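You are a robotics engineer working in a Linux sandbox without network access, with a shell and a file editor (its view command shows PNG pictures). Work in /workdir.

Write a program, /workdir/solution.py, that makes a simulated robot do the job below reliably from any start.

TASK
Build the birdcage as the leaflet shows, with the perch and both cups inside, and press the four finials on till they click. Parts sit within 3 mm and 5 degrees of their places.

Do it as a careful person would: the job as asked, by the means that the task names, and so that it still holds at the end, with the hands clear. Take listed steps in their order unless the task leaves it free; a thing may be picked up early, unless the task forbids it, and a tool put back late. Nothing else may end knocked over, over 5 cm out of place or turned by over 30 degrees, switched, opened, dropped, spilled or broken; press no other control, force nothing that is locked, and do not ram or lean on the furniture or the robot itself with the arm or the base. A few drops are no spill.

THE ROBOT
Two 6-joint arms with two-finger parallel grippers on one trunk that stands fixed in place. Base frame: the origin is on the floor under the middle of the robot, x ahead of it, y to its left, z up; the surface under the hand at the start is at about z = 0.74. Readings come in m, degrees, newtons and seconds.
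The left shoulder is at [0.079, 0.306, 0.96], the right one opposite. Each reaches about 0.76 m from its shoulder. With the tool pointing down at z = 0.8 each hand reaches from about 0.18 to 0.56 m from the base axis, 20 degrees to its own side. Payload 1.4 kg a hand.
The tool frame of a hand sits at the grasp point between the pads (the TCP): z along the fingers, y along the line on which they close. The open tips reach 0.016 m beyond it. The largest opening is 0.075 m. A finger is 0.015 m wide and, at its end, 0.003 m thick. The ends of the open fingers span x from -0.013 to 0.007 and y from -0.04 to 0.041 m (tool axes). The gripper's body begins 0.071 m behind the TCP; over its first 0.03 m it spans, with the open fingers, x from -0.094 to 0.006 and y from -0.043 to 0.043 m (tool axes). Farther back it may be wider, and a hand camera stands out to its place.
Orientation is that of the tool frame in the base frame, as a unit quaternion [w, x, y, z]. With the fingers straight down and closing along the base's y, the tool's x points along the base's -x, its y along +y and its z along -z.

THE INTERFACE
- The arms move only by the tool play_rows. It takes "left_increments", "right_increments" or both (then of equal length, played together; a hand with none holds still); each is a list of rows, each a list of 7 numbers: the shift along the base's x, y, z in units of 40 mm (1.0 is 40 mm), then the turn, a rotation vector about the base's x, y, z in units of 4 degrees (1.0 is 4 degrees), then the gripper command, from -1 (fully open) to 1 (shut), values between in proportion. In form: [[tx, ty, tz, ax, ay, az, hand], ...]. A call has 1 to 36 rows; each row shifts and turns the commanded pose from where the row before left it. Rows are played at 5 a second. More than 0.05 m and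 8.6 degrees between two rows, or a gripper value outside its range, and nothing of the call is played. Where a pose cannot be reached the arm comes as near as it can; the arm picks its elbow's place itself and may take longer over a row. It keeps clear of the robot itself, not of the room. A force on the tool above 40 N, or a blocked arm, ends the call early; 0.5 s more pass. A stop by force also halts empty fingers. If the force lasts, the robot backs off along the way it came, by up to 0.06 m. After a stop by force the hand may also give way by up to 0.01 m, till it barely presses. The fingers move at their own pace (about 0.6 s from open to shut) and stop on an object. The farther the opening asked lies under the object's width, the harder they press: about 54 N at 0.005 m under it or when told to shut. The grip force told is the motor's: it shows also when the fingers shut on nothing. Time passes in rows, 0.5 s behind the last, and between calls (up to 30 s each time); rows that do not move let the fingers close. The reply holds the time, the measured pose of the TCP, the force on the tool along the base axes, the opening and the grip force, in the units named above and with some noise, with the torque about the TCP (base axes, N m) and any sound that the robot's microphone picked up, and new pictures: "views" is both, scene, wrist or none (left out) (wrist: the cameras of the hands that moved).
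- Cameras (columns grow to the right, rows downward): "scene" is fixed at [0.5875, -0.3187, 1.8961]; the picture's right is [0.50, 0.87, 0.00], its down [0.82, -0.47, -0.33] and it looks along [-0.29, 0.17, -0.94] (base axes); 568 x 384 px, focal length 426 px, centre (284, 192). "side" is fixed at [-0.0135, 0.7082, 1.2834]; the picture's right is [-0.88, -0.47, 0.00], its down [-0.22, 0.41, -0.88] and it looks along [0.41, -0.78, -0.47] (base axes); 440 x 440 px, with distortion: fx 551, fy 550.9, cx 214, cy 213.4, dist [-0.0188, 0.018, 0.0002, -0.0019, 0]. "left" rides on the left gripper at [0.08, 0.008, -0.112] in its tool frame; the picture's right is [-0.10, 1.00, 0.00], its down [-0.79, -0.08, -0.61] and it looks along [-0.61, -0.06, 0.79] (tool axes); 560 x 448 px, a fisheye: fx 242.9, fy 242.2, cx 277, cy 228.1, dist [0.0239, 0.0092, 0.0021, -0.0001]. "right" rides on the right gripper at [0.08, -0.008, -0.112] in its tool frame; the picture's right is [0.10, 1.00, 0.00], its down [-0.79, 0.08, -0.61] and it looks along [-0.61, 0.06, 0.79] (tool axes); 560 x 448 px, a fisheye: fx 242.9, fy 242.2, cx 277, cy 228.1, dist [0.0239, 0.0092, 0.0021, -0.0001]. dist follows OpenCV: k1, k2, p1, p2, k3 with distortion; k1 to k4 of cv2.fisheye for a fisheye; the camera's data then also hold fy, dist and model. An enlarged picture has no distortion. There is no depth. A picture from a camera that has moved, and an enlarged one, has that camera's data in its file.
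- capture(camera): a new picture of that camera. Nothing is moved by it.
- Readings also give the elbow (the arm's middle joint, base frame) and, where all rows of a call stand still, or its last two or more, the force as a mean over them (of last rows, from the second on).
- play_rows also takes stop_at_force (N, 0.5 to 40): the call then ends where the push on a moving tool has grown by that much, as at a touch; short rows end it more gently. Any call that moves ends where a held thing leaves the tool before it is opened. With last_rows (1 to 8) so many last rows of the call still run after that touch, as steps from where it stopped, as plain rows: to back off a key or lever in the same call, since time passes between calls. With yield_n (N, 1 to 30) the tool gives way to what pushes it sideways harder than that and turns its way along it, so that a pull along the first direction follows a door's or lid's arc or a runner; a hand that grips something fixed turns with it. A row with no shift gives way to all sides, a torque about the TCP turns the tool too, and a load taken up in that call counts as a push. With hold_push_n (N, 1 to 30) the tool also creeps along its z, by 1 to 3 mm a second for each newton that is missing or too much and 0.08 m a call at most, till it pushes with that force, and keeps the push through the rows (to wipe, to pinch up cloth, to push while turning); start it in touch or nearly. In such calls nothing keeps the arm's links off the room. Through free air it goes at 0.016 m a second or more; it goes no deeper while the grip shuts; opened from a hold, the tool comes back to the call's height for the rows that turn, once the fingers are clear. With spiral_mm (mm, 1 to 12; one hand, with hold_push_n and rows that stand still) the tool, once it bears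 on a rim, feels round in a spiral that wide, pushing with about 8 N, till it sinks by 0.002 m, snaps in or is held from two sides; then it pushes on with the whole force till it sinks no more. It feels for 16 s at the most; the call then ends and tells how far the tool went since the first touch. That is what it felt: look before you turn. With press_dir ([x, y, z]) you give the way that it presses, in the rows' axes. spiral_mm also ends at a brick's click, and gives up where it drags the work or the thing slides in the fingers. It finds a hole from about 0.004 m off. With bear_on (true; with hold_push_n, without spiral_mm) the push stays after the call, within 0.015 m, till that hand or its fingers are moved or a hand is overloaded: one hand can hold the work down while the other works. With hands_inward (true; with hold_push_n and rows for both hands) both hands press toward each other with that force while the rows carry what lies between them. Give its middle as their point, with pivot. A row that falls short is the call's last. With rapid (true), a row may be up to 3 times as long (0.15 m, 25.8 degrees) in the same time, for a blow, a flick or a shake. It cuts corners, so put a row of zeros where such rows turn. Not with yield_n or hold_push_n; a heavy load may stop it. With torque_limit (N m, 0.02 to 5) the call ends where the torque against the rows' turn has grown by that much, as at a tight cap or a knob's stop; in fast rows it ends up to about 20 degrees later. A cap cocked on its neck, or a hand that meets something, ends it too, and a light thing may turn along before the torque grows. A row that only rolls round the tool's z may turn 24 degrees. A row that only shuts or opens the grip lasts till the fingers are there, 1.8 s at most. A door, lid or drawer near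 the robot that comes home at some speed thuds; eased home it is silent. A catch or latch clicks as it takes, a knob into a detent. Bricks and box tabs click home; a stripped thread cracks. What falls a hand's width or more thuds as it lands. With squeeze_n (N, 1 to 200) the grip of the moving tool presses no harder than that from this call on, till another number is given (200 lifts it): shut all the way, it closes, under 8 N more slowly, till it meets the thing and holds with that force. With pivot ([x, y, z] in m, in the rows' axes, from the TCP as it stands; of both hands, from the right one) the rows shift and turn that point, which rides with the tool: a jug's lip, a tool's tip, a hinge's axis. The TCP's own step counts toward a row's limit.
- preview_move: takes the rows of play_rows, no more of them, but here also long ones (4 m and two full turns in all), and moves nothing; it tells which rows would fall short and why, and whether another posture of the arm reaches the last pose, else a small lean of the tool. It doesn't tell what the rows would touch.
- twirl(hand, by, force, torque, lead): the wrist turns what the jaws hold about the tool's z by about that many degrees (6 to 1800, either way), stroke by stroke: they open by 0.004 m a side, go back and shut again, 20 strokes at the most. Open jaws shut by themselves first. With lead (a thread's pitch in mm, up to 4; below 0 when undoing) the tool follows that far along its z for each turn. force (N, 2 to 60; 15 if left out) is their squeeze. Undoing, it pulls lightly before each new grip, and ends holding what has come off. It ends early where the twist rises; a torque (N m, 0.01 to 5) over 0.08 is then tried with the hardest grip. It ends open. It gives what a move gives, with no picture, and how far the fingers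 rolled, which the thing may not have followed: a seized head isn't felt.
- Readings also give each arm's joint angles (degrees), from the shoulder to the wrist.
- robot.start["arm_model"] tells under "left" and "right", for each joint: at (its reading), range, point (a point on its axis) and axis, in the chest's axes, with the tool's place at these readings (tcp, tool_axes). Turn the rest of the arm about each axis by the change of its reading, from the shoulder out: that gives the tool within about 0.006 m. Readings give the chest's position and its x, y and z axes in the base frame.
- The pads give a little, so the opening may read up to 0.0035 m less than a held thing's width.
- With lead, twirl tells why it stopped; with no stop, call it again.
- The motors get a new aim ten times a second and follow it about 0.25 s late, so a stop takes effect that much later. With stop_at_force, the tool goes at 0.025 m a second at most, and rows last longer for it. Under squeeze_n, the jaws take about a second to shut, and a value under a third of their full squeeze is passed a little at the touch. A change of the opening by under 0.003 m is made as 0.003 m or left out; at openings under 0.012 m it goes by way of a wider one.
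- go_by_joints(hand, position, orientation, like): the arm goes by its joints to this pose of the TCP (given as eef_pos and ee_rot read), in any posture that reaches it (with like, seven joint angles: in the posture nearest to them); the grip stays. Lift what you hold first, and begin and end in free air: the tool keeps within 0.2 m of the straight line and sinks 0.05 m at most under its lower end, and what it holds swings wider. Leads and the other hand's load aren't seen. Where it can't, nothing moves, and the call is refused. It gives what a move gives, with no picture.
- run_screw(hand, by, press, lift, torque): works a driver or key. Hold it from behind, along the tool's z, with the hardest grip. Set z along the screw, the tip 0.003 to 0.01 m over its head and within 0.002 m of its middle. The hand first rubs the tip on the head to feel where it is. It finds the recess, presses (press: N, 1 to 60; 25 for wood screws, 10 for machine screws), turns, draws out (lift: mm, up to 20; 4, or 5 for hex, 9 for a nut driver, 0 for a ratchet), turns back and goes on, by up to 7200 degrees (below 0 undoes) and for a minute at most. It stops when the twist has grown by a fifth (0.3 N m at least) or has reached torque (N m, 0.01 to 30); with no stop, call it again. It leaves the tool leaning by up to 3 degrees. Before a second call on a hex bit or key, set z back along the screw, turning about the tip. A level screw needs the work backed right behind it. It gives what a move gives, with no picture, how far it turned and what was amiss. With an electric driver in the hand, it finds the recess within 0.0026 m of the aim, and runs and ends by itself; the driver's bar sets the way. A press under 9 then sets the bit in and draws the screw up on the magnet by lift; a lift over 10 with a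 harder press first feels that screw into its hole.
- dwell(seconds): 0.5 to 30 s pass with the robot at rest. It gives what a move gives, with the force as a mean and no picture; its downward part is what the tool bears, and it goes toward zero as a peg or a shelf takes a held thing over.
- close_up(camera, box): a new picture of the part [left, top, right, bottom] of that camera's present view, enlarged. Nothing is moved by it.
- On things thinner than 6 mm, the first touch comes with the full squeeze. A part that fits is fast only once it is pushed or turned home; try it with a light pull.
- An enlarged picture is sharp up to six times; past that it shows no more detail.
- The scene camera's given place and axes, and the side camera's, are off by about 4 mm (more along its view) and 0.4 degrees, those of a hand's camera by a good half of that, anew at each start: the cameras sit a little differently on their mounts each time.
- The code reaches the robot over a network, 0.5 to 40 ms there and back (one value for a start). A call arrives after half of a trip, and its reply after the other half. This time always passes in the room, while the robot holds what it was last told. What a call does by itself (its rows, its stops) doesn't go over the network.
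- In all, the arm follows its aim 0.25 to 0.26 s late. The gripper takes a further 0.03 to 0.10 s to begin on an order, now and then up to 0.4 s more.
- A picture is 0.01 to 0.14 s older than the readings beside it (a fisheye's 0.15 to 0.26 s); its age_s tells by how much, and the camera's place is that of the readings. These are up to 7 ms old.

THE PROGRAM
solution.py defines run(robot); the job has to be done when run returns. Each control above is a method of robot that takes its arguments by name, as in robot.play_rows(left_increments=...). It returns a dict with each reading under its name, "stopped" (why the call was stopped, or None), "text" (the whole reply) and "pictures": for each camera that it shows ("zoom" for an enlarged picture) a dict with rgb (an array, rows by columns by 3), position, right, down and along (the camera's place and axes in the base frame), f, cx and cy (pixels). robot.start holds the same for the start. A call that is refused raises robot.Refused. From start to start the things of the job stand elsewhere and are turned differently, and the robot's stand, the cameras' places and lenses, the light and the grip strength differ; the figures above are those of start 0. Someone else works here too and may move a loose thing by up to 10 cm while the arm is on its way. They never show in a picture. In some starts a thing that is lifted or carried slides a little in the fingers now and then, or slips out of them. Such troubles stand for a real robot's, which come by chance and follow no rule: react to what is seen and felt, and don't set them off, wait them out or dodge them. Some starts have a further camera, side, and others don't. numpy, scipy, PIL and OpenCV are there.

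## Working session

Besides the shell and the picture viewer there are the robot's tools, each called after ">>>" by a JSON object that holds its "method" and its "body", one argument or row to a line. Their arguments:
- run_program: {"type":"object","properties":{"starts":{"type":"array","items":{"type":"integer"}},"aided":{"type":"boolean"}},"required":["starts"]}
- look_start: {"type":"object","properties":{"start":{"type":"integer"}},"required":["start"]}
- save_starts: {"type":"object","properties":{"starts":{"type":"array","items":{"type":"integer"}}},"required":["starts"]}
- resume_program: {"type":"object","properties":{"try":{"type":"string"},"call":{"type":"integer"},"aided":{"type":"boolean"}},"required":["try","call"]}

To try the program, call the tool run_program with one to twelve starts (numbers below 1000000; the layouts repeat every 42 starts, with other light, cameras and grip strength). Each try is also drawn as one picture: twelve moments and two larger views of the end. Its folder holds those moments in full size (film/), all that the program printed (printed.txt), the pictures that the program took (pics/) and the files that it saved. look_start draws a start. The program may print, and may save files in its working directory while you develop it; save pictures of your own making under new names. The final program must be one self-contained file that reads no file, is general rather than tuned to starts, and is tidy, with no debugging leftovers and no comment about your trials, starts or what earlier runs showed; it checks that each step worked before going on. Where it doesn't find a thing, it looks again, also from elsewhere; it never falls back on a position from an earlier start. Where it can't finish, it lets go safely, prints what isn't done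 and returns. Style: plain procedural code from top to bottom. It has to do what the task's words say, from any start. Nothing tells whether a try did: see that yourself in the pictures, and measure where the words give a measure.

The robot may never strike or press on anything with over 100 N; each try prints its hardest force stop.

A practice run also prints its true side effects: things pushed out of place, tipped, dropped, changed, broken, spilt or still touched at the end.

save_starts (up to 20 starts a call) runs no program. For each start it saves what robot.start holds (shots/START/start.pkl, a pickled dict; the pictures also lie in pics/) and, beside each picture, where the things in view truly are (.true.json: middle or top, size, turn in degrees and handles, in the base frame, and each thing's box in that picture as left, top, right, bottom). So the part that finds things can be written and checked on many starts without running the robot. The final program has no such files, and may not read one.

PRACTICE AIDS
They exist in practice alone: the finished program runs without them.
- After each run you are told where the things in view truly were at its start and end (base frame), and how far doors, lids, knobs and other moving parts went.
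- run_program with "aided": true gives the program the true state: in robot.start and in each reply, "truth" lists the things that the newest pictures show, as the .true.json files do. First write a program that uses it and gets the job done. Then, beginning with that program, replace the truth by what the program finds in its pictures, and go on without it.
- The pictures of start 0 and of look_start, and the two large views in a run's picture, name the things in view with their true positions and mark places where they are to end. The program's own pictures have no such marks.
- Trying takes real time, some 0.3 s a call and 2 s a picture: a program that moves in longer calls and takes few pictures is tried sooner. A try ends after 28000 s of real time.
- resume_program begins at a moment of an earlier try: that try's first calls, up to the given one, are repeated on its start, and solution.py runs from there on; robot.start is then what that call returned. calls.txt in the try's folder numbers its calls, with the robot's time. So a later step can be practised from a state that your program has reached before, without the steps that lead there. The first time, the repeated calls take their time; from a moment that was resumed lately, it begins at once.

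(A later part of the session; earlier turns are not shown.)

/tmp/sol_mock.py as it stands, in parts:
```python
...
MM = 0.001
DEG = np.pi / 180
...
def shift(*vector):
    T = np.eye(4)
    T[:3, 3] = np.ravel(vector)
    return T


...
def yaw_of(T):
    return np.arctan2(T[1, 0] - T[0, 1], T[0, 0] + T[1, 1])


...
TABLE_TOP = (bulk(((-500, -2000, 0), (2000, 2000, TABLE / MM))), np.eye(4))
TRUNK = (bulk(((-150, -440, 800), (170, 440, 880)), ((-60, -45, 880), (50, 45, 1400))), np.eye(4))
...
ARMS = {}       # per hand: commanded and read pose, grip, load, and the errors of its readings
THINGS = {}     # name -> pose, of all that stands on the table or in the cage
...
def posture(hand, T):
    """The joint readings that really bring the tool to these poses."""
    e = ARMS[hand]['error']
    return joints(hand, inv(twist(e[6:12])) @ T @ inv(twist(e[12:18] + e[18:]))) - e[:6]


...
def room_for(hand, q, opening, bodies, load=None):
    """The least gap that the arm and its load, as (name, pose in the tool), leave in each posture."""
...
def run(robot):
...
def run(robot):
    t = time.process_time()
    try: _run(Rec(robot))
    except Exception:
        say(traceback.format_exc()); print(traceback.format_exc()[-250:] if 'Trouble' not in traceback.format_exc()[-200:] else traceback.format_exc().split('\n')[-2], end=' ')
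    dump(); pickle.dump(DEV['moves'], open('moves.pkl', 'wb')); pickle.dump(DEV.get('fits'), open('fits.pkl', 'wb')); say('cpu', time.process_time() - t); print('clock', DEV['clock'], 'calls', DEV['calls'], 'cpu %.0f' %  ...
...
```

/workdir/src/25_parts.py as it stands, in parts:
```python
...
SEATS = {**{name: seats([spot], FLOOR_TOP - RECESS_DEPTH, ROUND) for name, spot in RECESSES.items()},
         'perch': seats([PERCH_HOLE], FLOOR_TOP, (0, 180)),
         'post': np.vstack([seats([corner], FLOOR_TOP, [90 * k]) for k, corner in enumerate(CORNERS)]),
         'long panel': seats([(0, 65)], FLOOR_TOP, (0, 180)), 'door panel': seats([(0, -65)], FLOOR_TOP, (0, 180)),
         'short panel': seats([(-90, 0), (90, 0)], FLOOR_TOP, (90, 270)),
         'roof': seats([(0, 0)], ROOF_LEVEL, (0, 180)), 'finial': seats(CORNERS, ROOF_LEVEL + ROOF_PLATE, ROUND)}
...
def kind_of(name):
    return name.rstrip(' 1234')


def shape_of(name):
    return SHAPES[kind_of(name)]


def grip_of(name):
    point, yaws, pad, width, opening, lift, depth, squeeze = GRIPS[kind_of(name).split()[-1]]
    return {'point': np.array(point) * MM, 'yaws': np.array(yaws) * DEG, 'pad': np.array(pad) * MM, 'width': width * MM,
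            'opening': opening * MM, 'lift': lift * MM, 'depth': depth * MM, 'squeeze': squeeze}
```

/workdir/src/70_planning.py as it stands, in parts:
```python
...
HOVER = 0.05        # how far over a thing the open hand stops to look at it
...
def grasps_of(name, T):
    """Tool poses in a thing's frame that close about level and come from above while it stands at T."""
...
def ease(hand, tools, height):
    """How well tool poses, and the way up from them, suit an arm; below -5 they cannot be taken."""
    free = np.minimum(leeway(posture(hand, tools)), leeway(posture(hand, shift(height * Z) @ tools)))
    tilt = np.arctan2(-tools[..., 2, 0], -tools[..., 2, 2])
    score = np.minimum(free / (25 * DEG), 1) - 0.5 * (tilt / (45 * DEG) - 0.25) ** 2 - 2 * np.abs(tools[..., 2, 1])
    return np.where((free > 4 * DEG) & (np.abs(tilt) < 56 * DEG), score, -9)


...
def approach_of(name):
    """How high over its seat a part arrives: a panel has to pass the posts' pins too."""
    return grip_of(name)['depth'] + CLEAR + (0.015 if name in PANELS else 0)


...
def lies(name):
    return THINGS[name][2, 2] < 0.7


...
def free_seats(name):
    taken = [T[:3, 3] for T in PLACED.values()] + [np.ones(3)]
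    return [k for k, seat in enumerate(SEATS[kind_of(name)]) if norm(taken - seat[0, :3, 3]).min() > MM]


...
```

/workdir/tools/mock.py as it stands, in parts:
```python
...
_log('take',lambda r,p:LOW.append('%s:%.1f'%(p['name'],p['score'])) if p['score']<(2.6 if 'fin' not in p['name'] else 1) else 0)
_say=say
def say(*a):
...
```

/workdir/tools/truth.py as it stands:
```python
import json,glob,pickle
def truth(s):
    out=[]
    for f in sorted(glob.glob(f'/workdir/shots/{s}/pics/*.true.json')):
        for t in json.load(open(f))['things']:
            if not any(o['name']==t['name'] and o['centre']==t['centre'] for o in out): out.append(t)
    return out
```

```bash
cd /workdir; cat > /tmp/dbg.py <<'E'
import sys
sys.argv=['x']+sys.argv[1:]
src=open('/workdir/tools/mock.py').read()
src=src.replace("run(m);","run(m); why();")
src=src.replace("_say=say","""def why():
    name=os.environ['N']
    seats=THINGS['floor']@np.vstack(SEATS[kind_of(name)][free_seats(name)]) if not(lies(name)) else []
    for hand in ARMS:
        G=grasps_of(name,THINGS[name]); e=ease(hand,THINGS[name]@G,HOVER); n=0
        for g,ee in zip(G[e>-5],e[e>-5]):
            def blockers(T,H):
                o={}
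                for nm,b in [('table',TABLE_TOP),('trunk',TRUNK)]+[(k,(shape_of(k),v)) for k,v in THINGS.items()]:
                    r=min(room_for(hand,posture(hand,shift(h*Z)@T)[None],grip_of(name)['opening'],[b])[0] for h in np.linspace(0,H,4))
                    if r<.004: o[nm]=round(r/MM,1)
                return o
            if lies(name): print(hand,round(ee,2),(posture(hand,THINGS[name]@g)/DEG).round(),blockers(THINGS[name]@g,HOVER)); n+=1
            for s in seats:
                e2=ease(hand,s@g,approach_of(name))
                if e2>-5 and n<6: n+=1; print(hand,round(ee,2),round(float(e2),2),(posture(hand,s@g)/DEG).round(),blockers(THINGS[name]@g,HOVER),blockers(s@g,approach_of(name)))
            if n>5: break
        print(hand,'graspable',(e>-5).sum(),THINGS[name][:3,3],yaw_of(THINGS[name])/DEG)
_say=say""")
exec(src)
E
export OMP_NUM_THREADS=1; (N='post 4' python3 /tmp/dbg.py 0; N='post 2' python3 /tmp/dbg.py 5;  N='finial 3' python3 /tmp/dbg.py 21) > /tmp/oa & (N='short panel 2' python3 /tmp/dbg.py 3; N='finial 2' python3 /tmp/dbg.py 1; N='finial 4' python3 /tmp/dbg.py 10) > /tmp/ob; wait; cat /tmp/oa /tmp/ob
```

```text
start 0: Trouble: out of reach: post 4 clock 274.09999999999997 calls 229 cpu 15
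left 0.47 0.8 [-47.  52.  59.  40. -25.  36.] {} {'post 3': np.float64(-17.8)}
left 0.23 0.72 [-45.  47.  72.  26. -30.  35.] {'short panel 1': np.float64(1.9)} {'post 3': np.float64(-19.3)}
left -0.12 0.58 [-44.  43.  82.  13. -35.  32.] {'short panel 1': np.float64(-12.2)} {'post 3': np.float64(-19.5)}
left graspable 36 [0.443 0.321 0.762] -90.0
right graspable 0 [0.443 0.321 0.762] -90.0
start 5: Trouble: out of reach: post 2 clock 272.59999999999997 calls 230 cpu 16
left 0.66 0.51 [-47.  54.  52.  51. -20.  39.] {} {'post 4': np.float64(-3.4)}
left 0.49 0.83 [-45.  48.  66.  37. -25.  38.] {} {'post 4': np.float64(-17.8)}
left 0.26 0.72 [-44.  43.  77.  25. -31.  36.] {'short panel 1': np.float64(1.9)} {'post 4': np.float64(-19.3)}
left -0.13 0.58 [-42.  41.  86.  12. -36.  34.] {'short panel 1': np.float64(-12.2)} {'post 4': np.float64(-19.5)}
left graspable 37 [0.437 0.321 0.762] -90.0
right graspable 0 [0.437 0.321 0.762] -90.0
start 21: Trouble: the finial 3 is out of reach clock 582.3999999999978 calls 503 cpu 23
left -0.0 [-21.  47. 133.  12. -51. -74.] {'table': np.float64(-23.8), 'floor': np.float64(-21.8), 'seed cup': np.float64(-2.3), 'post 1': np.float64(-30.1), 'short panel 1': np.float64(-23.9), 'door panel': np.float64(-14.8), 'roof': np.float64(-17.3), 'finial 1': np.float64(-10.0)}
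left 0.22 [-24.  41. 136.  10. -45. -80.] {'table': np.float64(-9.7), 'floor': np.float64(-20.0), 'seed cup': np.float64(-1.3), 'post 1': np.float64(-35.2), 'short panel 1': np.float64(-27.6), 'door panel': np.float64(-19.7), 'roof': np.float64(-18.0), 'finial 1': np.float64(-10.0)}
left 0.41 [-27.  36. 138.   9. -37. -85.] {'floor': np.float64(-19.4), 'seed cup': np.float64(-0.4), 'post 1': np.float64(-42.1), 'short panel 1': np.float64(-28.1), 'door panel': np.float64(-26.6), 'roof': np.float64(-33.1), 'finial 1': np.float64(-26.2)}
left 0.58 [-30.  31. 140.  10. -30. -89.] {'floor': np.float64(-8.1), 'seed cup': np.float64(-1.3), 'post 1': np.float64(-41.7), 'short panel 1': np.float64(-32.6), 'door panel': np.float64(-32.0), 'roof': np.float64(-39.9), 'finial 1': np.float64(-39.7)}
left 0.69 [-34.  27. 140.  12. -22. -94.] {'floor': np.float64(2.6), 'seed cup': np.float64(-0.5), 'post 1': np.float64(-46.8), 'short panel 1': np.float64(-38.2), 'door panel': np.float64(-36.0), 'roof': np.float64(-53.0), 'finial 1': np.float64(-50.2)}
left 0.63 [-39.  24. 139.  14. -15. -98.] {'trunk': np.float64(-1.6), 'seed cup': np.float64(2.2), 'post 1': np.float64(-38.1), 'short panel 1': np.float64(-21.2), 'door panel': np.float64(-28.0), 'roof': np.float64(-39.8), 'finial 1': np.float64(-41.8)}
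left graspable 71 [0.2098 0.0544 0.749 ] 59.00000000000001
right 0.17 [65. 67. 56. 72.  2.  6.] {'seed cup': np.float64(2.2), 'post 1': np.float64(-38.1), 'short panel 1': np.float64(-21.2), 'door panel': np.float64(-28.0), 'roof': np.float64(-39.8), 'finial 1': np.float64(-41.8)}
right 0.8 [66. 58. 72. 58.  1.  7.] {'trunk': np.float64(-1.2), 'post 1': np.float64(-15.7), 'short panel 1': np.float64(0.3), 'door panel': np.float64(-18.6), 'roof': np.float64(-27.6), 'finial 1': np.float64(-22.2)}
right 0.97 [66. 50. 85. 45. -0.  7.] {'trunk': np.float64(-11.3), 'post 1': np.float64(-2.9), 'door panel': np.float64(-16.8), 'roof': np.float64(-18.0), 'finial 1': np.float64(0.9)}
right 1.0 [66. 43. 96. 33. -1.  7.] {'trunk': np.float64(-19.6), 'door panel': np.float64(-18.4), 'roof': np.float64(-14.5)}
right 1.0 [ 67.  38. 107.  20.  -2.   8.] {'trunk': np.float64(-27.2), 'door panel': np.float64(-11.9), 'roof': np.float64(-18.5)}
right 0.97 [ 67.  33. 117.   8.  -3.   8.] {'trunk': np.float64(-33.7), 'door panel': np.float64(-5.5), 'roof': np.float64(-14.5)}
right graspable 29 [0.2098 0.0544 0.749 ] 59.00000000000001
start 3: Trouble: out of reach: short panel 2 clock 355.19999999999914 calls 300 cpu 13
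left 0.91 0.29 [-60.  23. 101.  39.  26. -56.] {'post 4': np.float64(-6.7)} {}
left 0.83 0.49 [-63.  21. 106.  33.  33. -57.] {'post 4': np.float64(-10.7), 'short panel 1': np.float64(-2.7), 'long panel': np.float64(2.6)} {}
left 0.72 0.67 [-65.  20. 111.  26.  40. -57.] {'post 4': np.float64(-16.0), 'short panel 1': np.float64(-8.6), 'long panel': np.float64(-0.5)} {'trunk': np.float64(1.1)}
left 0.58 0.58 [-68.  19. 115.  19.  47. -56.] {'post 4': np.float64(-16.0), 'short panel 1': np.float64(-9.1), 'long panel': np.float64(-0.5)} {'trunk': np.float64(-17.3)}
left graspable 7 [0.505 0.159 0.746] 0.0
right graspable 0 [0.505 0.159 0.746] 0.0
start 1: Trouble: out of reach: finial 2 clock 587.4999999999981 calls 534 cpu 22
left 0.45 [-63.  66.  56.  32.   2.  31.] {'door panel': np.float64(-23.5), 'roof': np.float64(-16.7)}
left 0.4 [-62.  60.  71.  17.  -2.  32.] {'door panel': np.float64(-12.9), 'roof': np.float64(-11.6)}
left 0.31 [-60.  56.  82.   3.  -7.  32.] {'water cup': np.float64(-1.6), 'door panel': np.float64(-11.5), 'roof': np.float64(-18.1)}
left 0.2 [-59.  54.  90. -10. -12.  32.] {'table': np.float64(3.7), 'floor': np.float64(-0.4), 'water cup': np.float64(-15.8), 'door panel': np.float64(-29.7), 'roof': np.float64(-42.0)}
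left 0.06 [-57.  54.  97. -22. -17.  32.] {'table': np.float64(3.0), 'floor': np.float64(-19.1), 'water cup': np.float64(-21.5), 'door panel': np.float64(-52.1), 'roof': np.float64(-55.7)}
left 0.8 [-57.  67.  53.  34. -16.  29.] {'door panel': np.float64(-12.9), 'roof': np.float64(-14.9)}
left graspable 12 [ 0.35  -0.211  0.749] 90.0
right -0.58 [ 43.  69.  81.  72. -36. -34.] {'table': np.float64(-23.8), 'floor': np.float64(-21.8), 'water cup': np.float64(-24.0), 'perch': np.float64(-28.8), 'post 2': np.float64(-11.5), 'long panel': np.float64(-8.1), 'short panel 2': np.float64(-30.0), 'door panel': np.float64(-35.6), 'roof': np.float64(-53.0)}
right -0.06 [ 41.  62.  88.  64. -32. -39.] {'table': np.float64(-9.7), 'floor': np.float64(-20.0), 'water cup': np.float64(-13.9), 'perch': np.float64(-12.6), 'short panel 2': np.float64(-21.8), 'door panel': np.float64(-41.6), 'roof': np.float64(-54.8)}
right 0.41 [ 40.  55.  95.  56. -28. -44.] {'floor': np.float64(-19.4), 'water cup': np.float64(-1.1), 'post 4': np.float64(-3.7), 'short panel 2': np.float64(-6.4), 'door panel': np.float64(-35.4), 'roof': np.float64(-58.7)}
right 0.58 [ 38.  49. 101.  49. -23. -48.] {'floor': np.float64(-5.3), 'water cup': np.float64(3.5), 'post 4': np.float64(-3.9), 'short panel 2': np.float64(1.6), 'door panel': np.float64(-43.5), 'roof': np.float64(-53.2)}
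right 0.72 [ 36.  43. 107.  43. -18. -52.] {'post 4': np.float64(0.2), 'door panel': np.float64(-42.7), 'roof': np.float64(-53.0)}
right 0.83 [ 33.  38. 112.  37. -13. -56.] {'door panel': np.float64(-19.6), 'roof': np.float64(-32.9)}
right graspable 75 [ 0.35  -0.211  0.749] 90.0
start 10: Trouble: the finial 4 is out of reach clock 622.099999999998 calls 530 cpu 23
left -0.11 [-38.  71.  44.  59.  20. -26.] {'post 4': np.float64(-1.9), 'short panel 2': np.float64(-4.2), 'roof': np.float64(-23.2)}
left 0.45 [-40.  62.  63.  42.  24. -24.] {'post 4': np.float64(-13.8), 'short panel 2': np.float64(-15.9), 'roof': np.float64(-16.9)}
left 0.4 [-41.  55.  77.  27.  27. -23.] {'perch': np.float64(-1.9), 'post 4': np.float64(-36.1), 'short panel 2': np.float64(-18.1), 'door panel': np.float64(-13.6), 'roof': np.float64(-29.8)}
left 0.31 [-42.  51.  89.  12.  30. -20.] {'water cup': np.float64(1.9), 'perch': np.float64(-7.8), 'post 4': np.float64(-39.2), 'short panel 2': np.float64(-34.8), 'door panel': np.float64(-25.6), 'roof': np.float64(-39.2)}
left 0.2 [-43.  49.  98.  -3.  33. -17.] {'table': np.float64(3.7), 'floor': np.float64(-0.4), 'water cup': np.float64(3.1), 'perch': np.float64(-13.6), 'post 4': np.float64(-29.5), 'short panel 2': np.float64(-39.0), 'door panel': np.float64(-30.0), 'roof': np.float64(-51.4)}
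left 0.06 [-44.  48. 107. -18.  36. -13.] {'table': np.float64(3.0), 'floor': np.float64(-19.1), 'water cup': np.float64(1.7), 'perch': np.float64(-19.1), 'post 4': np.float64(-19.3), 'short panel 2': np.float64(-41.5), 'door panel': np.float64(-26.7), 'roof': np.float64(-56.8)}
left graspable 20 [0.4917 0.0193 0.749 ] 170.6590878730378
right -0.19 [30. 73. 42. 56. 12. 41.] {'post 4': np.float64(-15.4), 'short panel 2': np.float64(-17.2), 'door panel': np.float64(-9.4), 'roof': np.float64(-20.1)}
right 0.48 [32. 63. 60. 41.  6. 43.] {'post 4': np.float64(-2.8), 'short panel 2': np.float64(-16.5), 'door panel': np.float64(-3.9), 'roof': np.float64(-26.3)}
right 0.48 [34. 57. 72. 30.  0. 45.] {'post 4': np.float64(-1.9), 'short panel 2': np.float64(-4.2), 'door panel': np.float64(1.8), 'roof': np.float64(-27.0)}
right 0.45 [36. 53. 82. 19. -6. 47.] {'post 4': np.float64(-13.8), 'short panel 2': np.float64(-15.9), 'roof': np.float64(-16.9)}
right 0.4 [ 38.  50.  90.   9. -12.  48.] {'post 4': np.float64(-36.1), 'short panel 2': np.float64(-18.1), 'door panel': np.float64(-13.6), 'roof': np.float64(-29.8)}
right 0.31 [ 40.  48.  97.  -0. -19.  48.] {'water cup': np.float64(-8.3), 'post 4': np.float64(-39.2), 'short panel 2': np.float64(-34.8), 'door panel': np.float64(-25.6), 'roof': np.float64(-39.2)}
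right graspable 17 [0.4917 0.0193 0.749 ] 170.6590878730378
```

```bash
cd /workdir; ls; ls src tools exp runs; wc -l src/*.py
```

```text
exp
my
pics
runs
shots
solution.py
src
start0
tools
exp:
base0.py
calib.py
e1.py
e2.py
e3.py
geo.py
kin.py

runs:
004_start7
005_start7
006_start7
007_start1
007_start10
007_start16
007_start7
008_start7
009_start1
009_start20
009_start24
009_start7
010_start20
010_start24
010_start7
011_start11
011_start27
012_start17
012_start3
012_start31

src:
10_geometry.py
15_colours.py
20_shapes.py
25_parts.py
30_arms.py
40_vision.py
50_motion.py
55_looking.py
60_survey.py
70_planning.py
75_handling.py
80_fitting.py
90_job.py

tools:
build.sh
dev.py
devtail.py
mock.py
mockall.sh
mont.py
shapefit.py
truth.py
   83 src/10_geometry.py
   10 src/15_colours.py
   79 src/20_shapes.py
  183 src/25_parts.py
  120 src/30_arms.py
  255 src/40_vision.py
  185 src/50_motion.py
  115 src/55_looking.py
  132 src/60_survey.py
  157 src/70_planning.py
  133 src/75_handling.py
  147 src/80_fitting.py
   55 src/90_job.py
 1654 total
```

```bash
cd /workdir; cat src/10_geometry.py src/15_colours.py src/20_shapes.py src/25_parts.py
```

```text
"""Build the birdcage of the leaflet with two arms, guided by models fitted to the pictures."""
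import itertools

import cv2
import numpy as np
from scipy.spatial import ConvexHull
from scipy.spatial.transform import Rotation

MM = 0.001
DEG = np.pi / 180
TABLE = 0.74
X, Y, Z = np.eye(3)
RNG = np.random.default_rng(1)


# ---------------------------------------------------------------- geometry

def unit(v):
    return v / np.maximum(np.linalg.norm(v, axis=-1, keepdims=True), 1e-12)


def norm(v):
    return np.linalg.norm(v, axis=-1)


def turn(vector):
    """The pose that turns about the origin by a rotation vector."""
    T = np.eye(4)
    T[:3, :3] = cv2.Rodrigues(np.array(vector, float))[0]
    return T


def shift(*vector):
    T = np.eye(4)
    T[:3, 3] = np.ravel(vector)
    return T


def about(point, vector):
    return shift(point) @ turn(vector) @ shift(-np.asarray(point))


def place(x, y, z, yaw=0.0):
    return shift(x, y, z) @ turn(yaw * Z)


def inv(T):
    return np.linalg.inv(T)


def apply(T, points):
    return np.asarray(points) @ T[:3, :3].T + T[:3, 3]


def rotation_of(T):
    return Rotation.from_matrix(T[:3, :3]).as_rotvec()


def yaw_of(T):
    return np.arctan2(T[1, 0] - T[0, 1], T[0, 0] + T[1, 1])


def angle(a, b):
    return np.arccos(np.clip(unit(a) @ unit(b), -1, 1))


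def wrap(a, period=2 * np.pi):
    return (a + period / 2) % period - period / 2


def twist(vector):
    """The pose of a small motion (shift, turn about the base's origin)."""
    v, w = np.asarray(vector[:3]), np.asarray(vector[3:])
    return shift(v + np.cross(w, v) / 2 + np.cross(w, np.cross(w, v)) / 6) @ turn(w)


def freedom(T, shifts=(0, 0, 0), turns=(0, 0, 0)):
    """Twists along and about the axes of a frame, scaled by their spreads (mm, degrees)."""
    rows = [np.r_[T[:3, k] * s * MM, 0, 0, 0] for k, s in enumerate(shifts) if s]
    rows += [np.r_[np.cross(T[:3, 3], T[:3, k]), T[:3, k]] * s * DEG for k, s in enumerate(turns) if s]
    return np.array(rows).reshape(-1, 6)


# Hue, its half width and soft rim (degrees); least and most saturation; least and most brightness.
HUES = {'teal': (176, 28, 14, 0.2, 1.0, 0.06, 9), 'red': (0, 12, 8, 0.5, 1.0, 0.06, 9),
        'blue': (228, 20, 12, 0.25, 1.0, 0.02, 9), 'yellow': (39, 11, 8, 0.62, 1.0, 0.1, 9),
        'wood': (27, 8, 6, 0.42, 1.0, 0.08, 9), 'cream': (45, 180, 1, 0.0, 0.42, 0.3, 9),
        'brown': (14, 14, 8, 0.3, 0.8, 0.03, 0.7), 'black': (0, 180, 1, 0.0, 1.0, 0.001, 0.22)}
COLOURS = list(HUES)
FAINT = 0.12         # an edge of this slope counts half
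PIXEL_NOISE = 1.0


# ---------------------------------------------------------------- shapes (in mm)

def shape():
    """Solids hide things, blocks are kept clear of; edges and turned outlines show in pictures."""
    return {'solids': [], 'blocks': [], 'edges': [], 'turned': []}


def solid(part, corners):
    corners = np.array(corners, float) * MM
    planes = np.unique(ConvexHull(corners).equations.round(6), axis=0)
    middle = (corners.min(0) + corners.max(0)) / 2
    part['solids'].append({'planes': planes, 'corners': corners, 'middle': middle,
                           'radius': norm(corners - middle).max()})


def edge(part, a, b, face1, face2, colour, step=3.0):
    """A straight outer edge between two faces, given by their normals."""
    a, b = np.array(a, float), np.array(b, float)
    count = max(3, int(norm(b - a) / step))
    for s in (np.arange(count) + 1) / (count + 1):
        part['edges'].append(np.r_[(a + s * (b - a)) * MM, unit(b - a), face1, face2, COLOURS.index(colour)])


def box(part, low, high, colour=None, step=3.0, skip=()):
    """A box; with a colour it has edges too, except round the faces in skip (as '-z')."""
    solid(part, list(itertools.product(*zip(low, high))))
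    for k in range(3 if colour else 0):
        i, j = (k + 1) % 3, (k + 2) % 3
        for si, sj in itertools.product((0, 1), repeat=2):
            if '-+'[si] + 'xyz'[i] in skip or '-+'[sj] + 'xyz'[j] in skip:
                continue
            a, b = np.array(low, float), np.array(high, float)
            a[i] = b[i] = (low, high)[si][i]
            a[j] = b[j] = (low, high)[sj][j]
            edge(part, a, b, np.eye(3)[i] * (2 * si - 1), np.eye(3)[j] * (2 * sj - 1), colour, step)


def outline(part, corners, z, face, colour, step=3.0):
    """The rim of a level face: its corners go round with the material on their left."""
    for a, b in zip(corners, corners[1:] + corners[:1]):
        edge(part, (*a, z), (*b, z), face, unit(np.array([b[1] - a[1], a[0] - b[0], 0.0])), colour, step)


def square_hole(part, x, y, z, width, colour):
    h = width / 2
    outline(part, [(x - h, y - h), (x - h, y + h), (x + h, y + h), (x + h, y - h)], z, Z, colour, 2.0)


def circle(part, middle, radius, face, wall, colour, count=24, axis=Z):
    """A round edge; face and wall are normals as (outward, along the axis)."""
    u = np.roll(axis, 1)
    for a in np.arange(count) * 2 * np.pi / count:
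        out = u * np.cos(a) + np.cross(axis, u) * np.sin(a)
        part['edges'].append(np.r_[(np.array(middle) + radius * out) * MM, np.cross(axis, out),
                                   face[0] * out + face[1] * axis, wall[0] * out + wall[1] * axis,
                                   COLOURS.index(colour)])


def turned(part, middle, profile, colour, axis=Z, step=1.5):
    """A convex body of revolution; profile lists (radius, height) from its foot up."""
    u, profile = np.roll(axis, 1), np.array(profile, float)
    ring = [u * np.cos(a) + np.cross(axis, u) * np.sin(a) for a in np.arange(12) * np.pi / 6]
    solid(part, [np.array(middle) + r * out + h * axis for r, h in profile for out in ring])
    for a, b in zip(profile, profile[1:]):
        count = max(1, int(norm(b - a) / step))
        normal = unit(np.array([b[1] - a[1], a[0] - b[0]]))
        for s in (np.arange(count) + 0.5) / count:
            r, h = a + s * (b - a)
            part['turned'].append(np.r_[(np.array(middle) + h * axis) * MM, axis, r * MM, normal,
                                        COLOURS.index(colour)])


def finish(part, *blocks):
    part['blocks'] = np.array(blocks, float).reshape(-1, 2, 3) * MM
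    part['edges'] = np.array(part['edges']).reshape(-1, 13)
    part['turned'] = np.array(part['turned']).reshape(-1, 10)
    return part


# ---------------------------------------------------------------- the kit (in mm)

CORNERS = [(-90, -65), (90, -65), (90, 65), (-90, 65)]    # of the floor, whose +y is the perch's side
PERCH_HOLE = (0, 18)
RECESSES = {'seed cup': (-50, -28), 'water cup': (50, -28)}
FLOOR_TOP, RECESS_DEPTH, POST_HEIGHT, PANEL_HEIGHT, ROOF_PLATE = 24, 8, 130, 128, 8


def floor_shape():
    part = shape()
    box(part, (-106, -81, 0), (106, 81, FLOOR_TOP), 'teal')
    for x, y in CORNERS:
        square_hole(part, x, y, FLOOR_TOP, 15, 'teal')
    square_hole(part, *PERCH_HOLE, FLOOR_TOP, 13, 'teal')
    for x, y in RECESSES.values():
        circle(part, (x, y, FLOOR_TOP), 18.5, (0, 1), (-1, 0), 'teal', 40)
    return finish(part, ((-106, -81, 0), (106, 81, FLOOR_TOP)))


def post_shape():
    """From its shoulder up; the grooves face +x and +y."""
    part, g, top = shape(), 4.5, POST_HEIGHT
    rim = [(-10, -10), (10, -10), (10, -g), (5, -g), (5, g), (10, g), (10, 10), (g, 10), (g, 5), (-g, 5),
           (-g, 10), (-10, 10)]
    outline(part, rim, top, Z, 'wood', 1.5)
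    outline(part, rim, 0, -Z, 'wood', 1.5)
    for i in (0, 1, 2, 5, 6, 7, 10, 11):
        a, b, c = (np.array([*rim[(i + k) % 12], 0.0]) for k in (-1, 0, 1))
        edge(part, b, b + top * Z, unit(np.cross(b - a, Z)), unit(np.cross(c - b, Z)), 'wood', 4)
    for low, high in (((-10, -10), (5, 5)), ((-10, -10), (10, -g)), ((-10, -10), (-g, 10)), ((g, g), (10, 10))):
        box(part, (*low, 0), (*high, top))
    box(part, (-7, -7, -16), (7, 7, 0), 'wood', 1.5, ('+z',))
    turned(part, (0, 0, top), [(4, 0), (4, 17.5), (2.4, 20)], 'wood')
    circle(part, (0, 0, top + 20), 2.4, (0, 1), (0.8, 0.6), 'wood', 8)
    return finish(part, ((-10, -10, 0), (10, 10, top)), ((-7, -7, -16), (7, 7, 0)), ((-4, -4, top), (4, 4, top + 20)))


def panel_shape(width):
    part, h, top = shape(), width / 2, PANEL_HEIGHT
    box(part, (-h, -4, top - 14), (h, 4, top), 'cream', 4, ('-x', '+x'))
    box(part, (-h, -4, 0), (h, 4, 22), 'cream', 4, ('-x', '+x'))
    for k in (-1, 1):
        box(part, (min(k * h, k * (h - 10)), -4, 0), (max(k * h, k * (h - 10)), 4, top), 'cream', 4, ('-z', '+z'))
        edge(part, (k * h, -4, top), (k * h, 4, top), k * X, Z, 'cream', 2)
        edge(part, (k * h, -4, 0), (k * h, 4, 0), k * X, -Z, 'cream', 2)
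    return finish(part, ((-h, -4, 0), (h, 4, top)))


def perch_shape():
    """From its shoulder up; the bar runs along x."""
    part = shape()
    box(part, (-6, -6, -15), (6, 6, 0), 'wood', 1.5, ('+z',))
    box(part, (-8, -8, 0), (8, 8, 7), 'wood', 2)
    turned(part, (0, 0, 0), [(6, 7), (6, 59.5)], 'wood', Z, 3)
    turned(part, (0, 0, 59.5), [(6.5, -58), (6.5, 58)], 'wood', X, 4)
    for k in (-1, 1):
        circle(part, (58 * k, 0, 59.5), 6.5, (0, k), (1, 0), 'wood', 16, X)
    return finish(part, ((-7, -7, -15), (7, 7, 53)), ((-58, -6, 53), (58, 6, 66)))


def cup_shape(colour):
    part = shape()
    turned(part, (0, 0, 0), [(18, 0), (18, 32)], colour)
    circle(part, (0, 0, 0), 18, (0, -1), (1, 0), colour, 40)
    circle(part, (0, 0, 32), 18, (0, 1), (1, 0), colour, 48)
    circle(part, (0, 0, 32), 15, (0, 1), (-1, 0), colour, 40)
    return finish(part, ((-16, -16, 0), (16, 16, 32)))


def roof_shape():
    part = shape()
    box(part, (-103, -78, 0), (103, 78, ROOF_PLATE), 'teal')
    for x, y in CORNERS:
        circle(part, (x, y, ROOF_PLATE), 4.5, (0, 1), (-1, 0), 'teal', 16)
    turned(part, (0, 0, 0), [(13, 62), (13, 76), (8, 81)], 'wood')
    circle(part, (0, 0, 81), 8, (0, 1), (0.7, 0.7), 'wood', 16)
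    solid(part, [(x, y, z) for x in (-68, 68) for y, z in ((-54, 8), (54, 8), (-7, 52), (7, 52))])
    return finish(part, ((-103, -78, 0), (103, 78, ROOF_PLATE)), ((-68, -50, 8), (68, 50, 26)),
                  ((-68, -30, 26), (68, 30, 44)), ((-68, -7, 44), (68, 7, 52)), ((-11, -11, 52), (11, 11, 81)))


def finial_shape():
    part = shape()
    turned(part, (0, 0, 0), [(9, 0), (9, 15), (6.3, 21.3), (1.9, 25)], 'red', step=0.8)
    circle(part, (0, 0, 0), 9, (0, -1), (1, 0), 'red', 40)
    circle(part, (0, 0, 25), 1.9, (0, 1), (0.7, 0.7), 'red', 6)
    return finish(part, ((-8, -8, 0), (8, 8, 23)))


def rack_shape():
    """The panels' rack with the posts' holder and the perch's stand, from under the first panel."""
    part = shape()
    blocks = [((-96, -15, 0), (96, 153, 18.5)), ((-36, 180, 0), (56, 268, 22)), ((-127, 192, 0), (-83, 236, 22))]
    for low, high in blocks:
        box(part, low, high, 'brown', 5)
    return finish(part, *blocks)


def leaflet_shape():
    """The leaning card, from the middle of its foot."""
    part, face = shape(), unit(np.array([-271, 0, 140.0]))
    solid(part, [(x, y, z) for x, z in ((0, 0), (140, 271), (142, 0)) for y in (-212, 212)])
    edge(part, (0, -212, 0), (0, 212, 0), face, -Z, 'cream', 8)
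    for k in (-1, 1):
        edge(part, (0, 212 * k, 0), (140, 212 * k, 271), face, k * Y, 'cream', 8)
    return finish(part, *[((z * 0.48 - 4, -218, z), (220, 218, z + 30)) for z in range(0, 290, 30)])


def finger_shape(half):
    """Both fingers in the tool's frame at this half opening."""
    part = shape()
    front = [(6.37, 2.6, 14.58), (6.37, 5.28, 0), (6.37, 7.43, -12), (6.37, 13.74, -27), (6.37, 23.3, -50)]
    back = [(-4.51, 0, 14.58), (-17.54, 0, 0), (-27.98, 0, -17), (-38.29, 0, -33), (-80, 0, -50)]
    for side in (1, -1):
        a, b = ([(x, side * (half + y), z) for x, y, z in line] for line in (front, back))
        solid(part, a + b + [(x, side * half, z) for x, _, z in a])
        for k in range(4):
            edge(part, a[k], a[k + 1], X, side * Y, 'black', 1.5)
        for k in range(3):
            edge(part, b[k], b[k + 1], -side * Y, unit(Z - X), 'black', 1.5)
        edge(part, b[0], (6.37, side * half, 14.58), -side * Y, Z, 'black', 1.5)
        edge(part, a[0], (6.37, side * half, 14.58), X, Z, 'black', 1.5)
    return finish(part)


SHAPES = {'floor': floor_shape(), 'rack': rack_shape(), 'roof': roof_shape(), 'perch': perch_shape(),
          'post': post_shape(), 'finial': finial_shape(), 'seed cup': cup_shape('yellow'),
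          'water cup': cup_shape('blue'), 'door panel': panel_shape(169), 'long panel': panel_shape(169),
          'short panel': panel_shape(119), 'leaflet': leaflet_shape()}
IN_RACK = {'door panel': place(0, 0, 0.006), 'long panel': place(0, 0.046, 0.006),
           'short panel 1': place(0, 0.092, 0.006), 'short panel 2': place(0, 0.138, 0.006),
           'post 1': place(-0.018, 0.198, 0.022, -90 * DEG), 'post 2': place(-0.018, 0.25, 0.022, -90 * DEG),
           'post 3': place(0.038, 0.198, 0.022, -90 * DEG), 'post 4': place(0.038, 0.25, 0.022, -90 * DEG),
           'perch': place(-0.105, 0.214, 0.022, 90 * DEG)}

LYING = shift(0, 0, 9 * MM) @ turn(90 * DEG * Y) @ shift(0, 0, -10 * MM)     # a finial, its tip toward x


CUPS = list(RECESSES)
POSTS = [f'post {k}' for k in (1, 2, 3, 4)]
PANELS = ['long panel', 'short panel 1', 'short panel 2', 'door panel']
FINIALS = [f'finial {k}' for k in (1, 2, 3, 4)]
ROUND = range(0, 360, 15)


def seats(spots, z, yaws):
    return np.array([[place(x * MM, y * MM, z * MM, yaw * DEG) for yaw in yaws] for x, y in spots])


# Where each kind of part belongs on the floor, as the leaflet shows it: per seat, the ways it may be turned.
ROOF_LEVEL = FLOOR_TOP + POST_HEIGHT
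SEATS = {**{name: seats([spot], FLOOR_TOP - RECESS_DEPTH, ROUND) for name, spot in RECESSES.items()},
         'perch': seats([PERCH_HOLE], FLOOR_TOP, (0, 180)),
         'post': np.vstack([seats([corner], FLOOR_TOP, [90 * k]) for k, corner in enumerate(CORNERS)]),
         'long panel': seats([(0, 65)], FLOOR_TOP, (0, 180)), 'door panel': seats([(0, -65)], FLOOR_TOP, (0, 180)),
         'short panel': seats([(-90, 0), (90, 0)], FLOOR_TOP, (90, 270)),
         'roof': seats([(0, 0)], ROOF_LEVEL, (0, 180)), 'finial': seats(CORNERS, ROOF_LEVEL + ROOF_PLATE, ROUND)}

# Per kind: the gripped point, the yaws to grip it from, where the pads meet it, its width there, the opening
# to come with, how high to lift it, how far it slides into its seat (mm and degrees), and the squeeze (N).
GRIPS = {'floor': ((0, -28, 20.5), (90, 270), (1, 0, 11), 63, 75, 30, 0, 200),
         'cup': ((0, 0, 20), ROUND, (-2, 0, 6), 36, 56, 30, RECESS_DEPTH, 10),
         'perch': ((0, 0, 59), (0, 180), (-5, 0, -4), 13, 34, 35, 15, 200),
         'post': ((0, 0, 108), (0, 90, 180, 270), (-4, 0, 0), 20, 38, 35, 16, 200),
         'panel': ((0, 0, 121), (0, 180), (-7, 0, -6), 8, 28, 40, POST_HEIGHT, 200),
         'roof': ((0, 0, 69), ROUND, (-3, 0, 4), 26, 50, 30, 20, 200),
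         'finial': ((0, 0, 9), ROUND, (1, 0, 11), 18, 32, 30, 12, 200)}


def kind_of(name):
    return name.rstrip(' 1234')


def shape_of(name):
    return SHAPES[kind_of(name)]


def grip_of(name):
    point, yaws, pad, width, opening, lift, depth, squeeze = GRIPS[kind_of(name).split()[-1]]
    return {'point': np.array(point) * MM, 'yaws': np.array(yaws) * DEG, 'pad': np.array(pad) * MM, 'width': width * MM,
            'opening': opening * MM, 'lift': lift * MM, 'depth': depth * MM, 'squeeze': squeeze}
```

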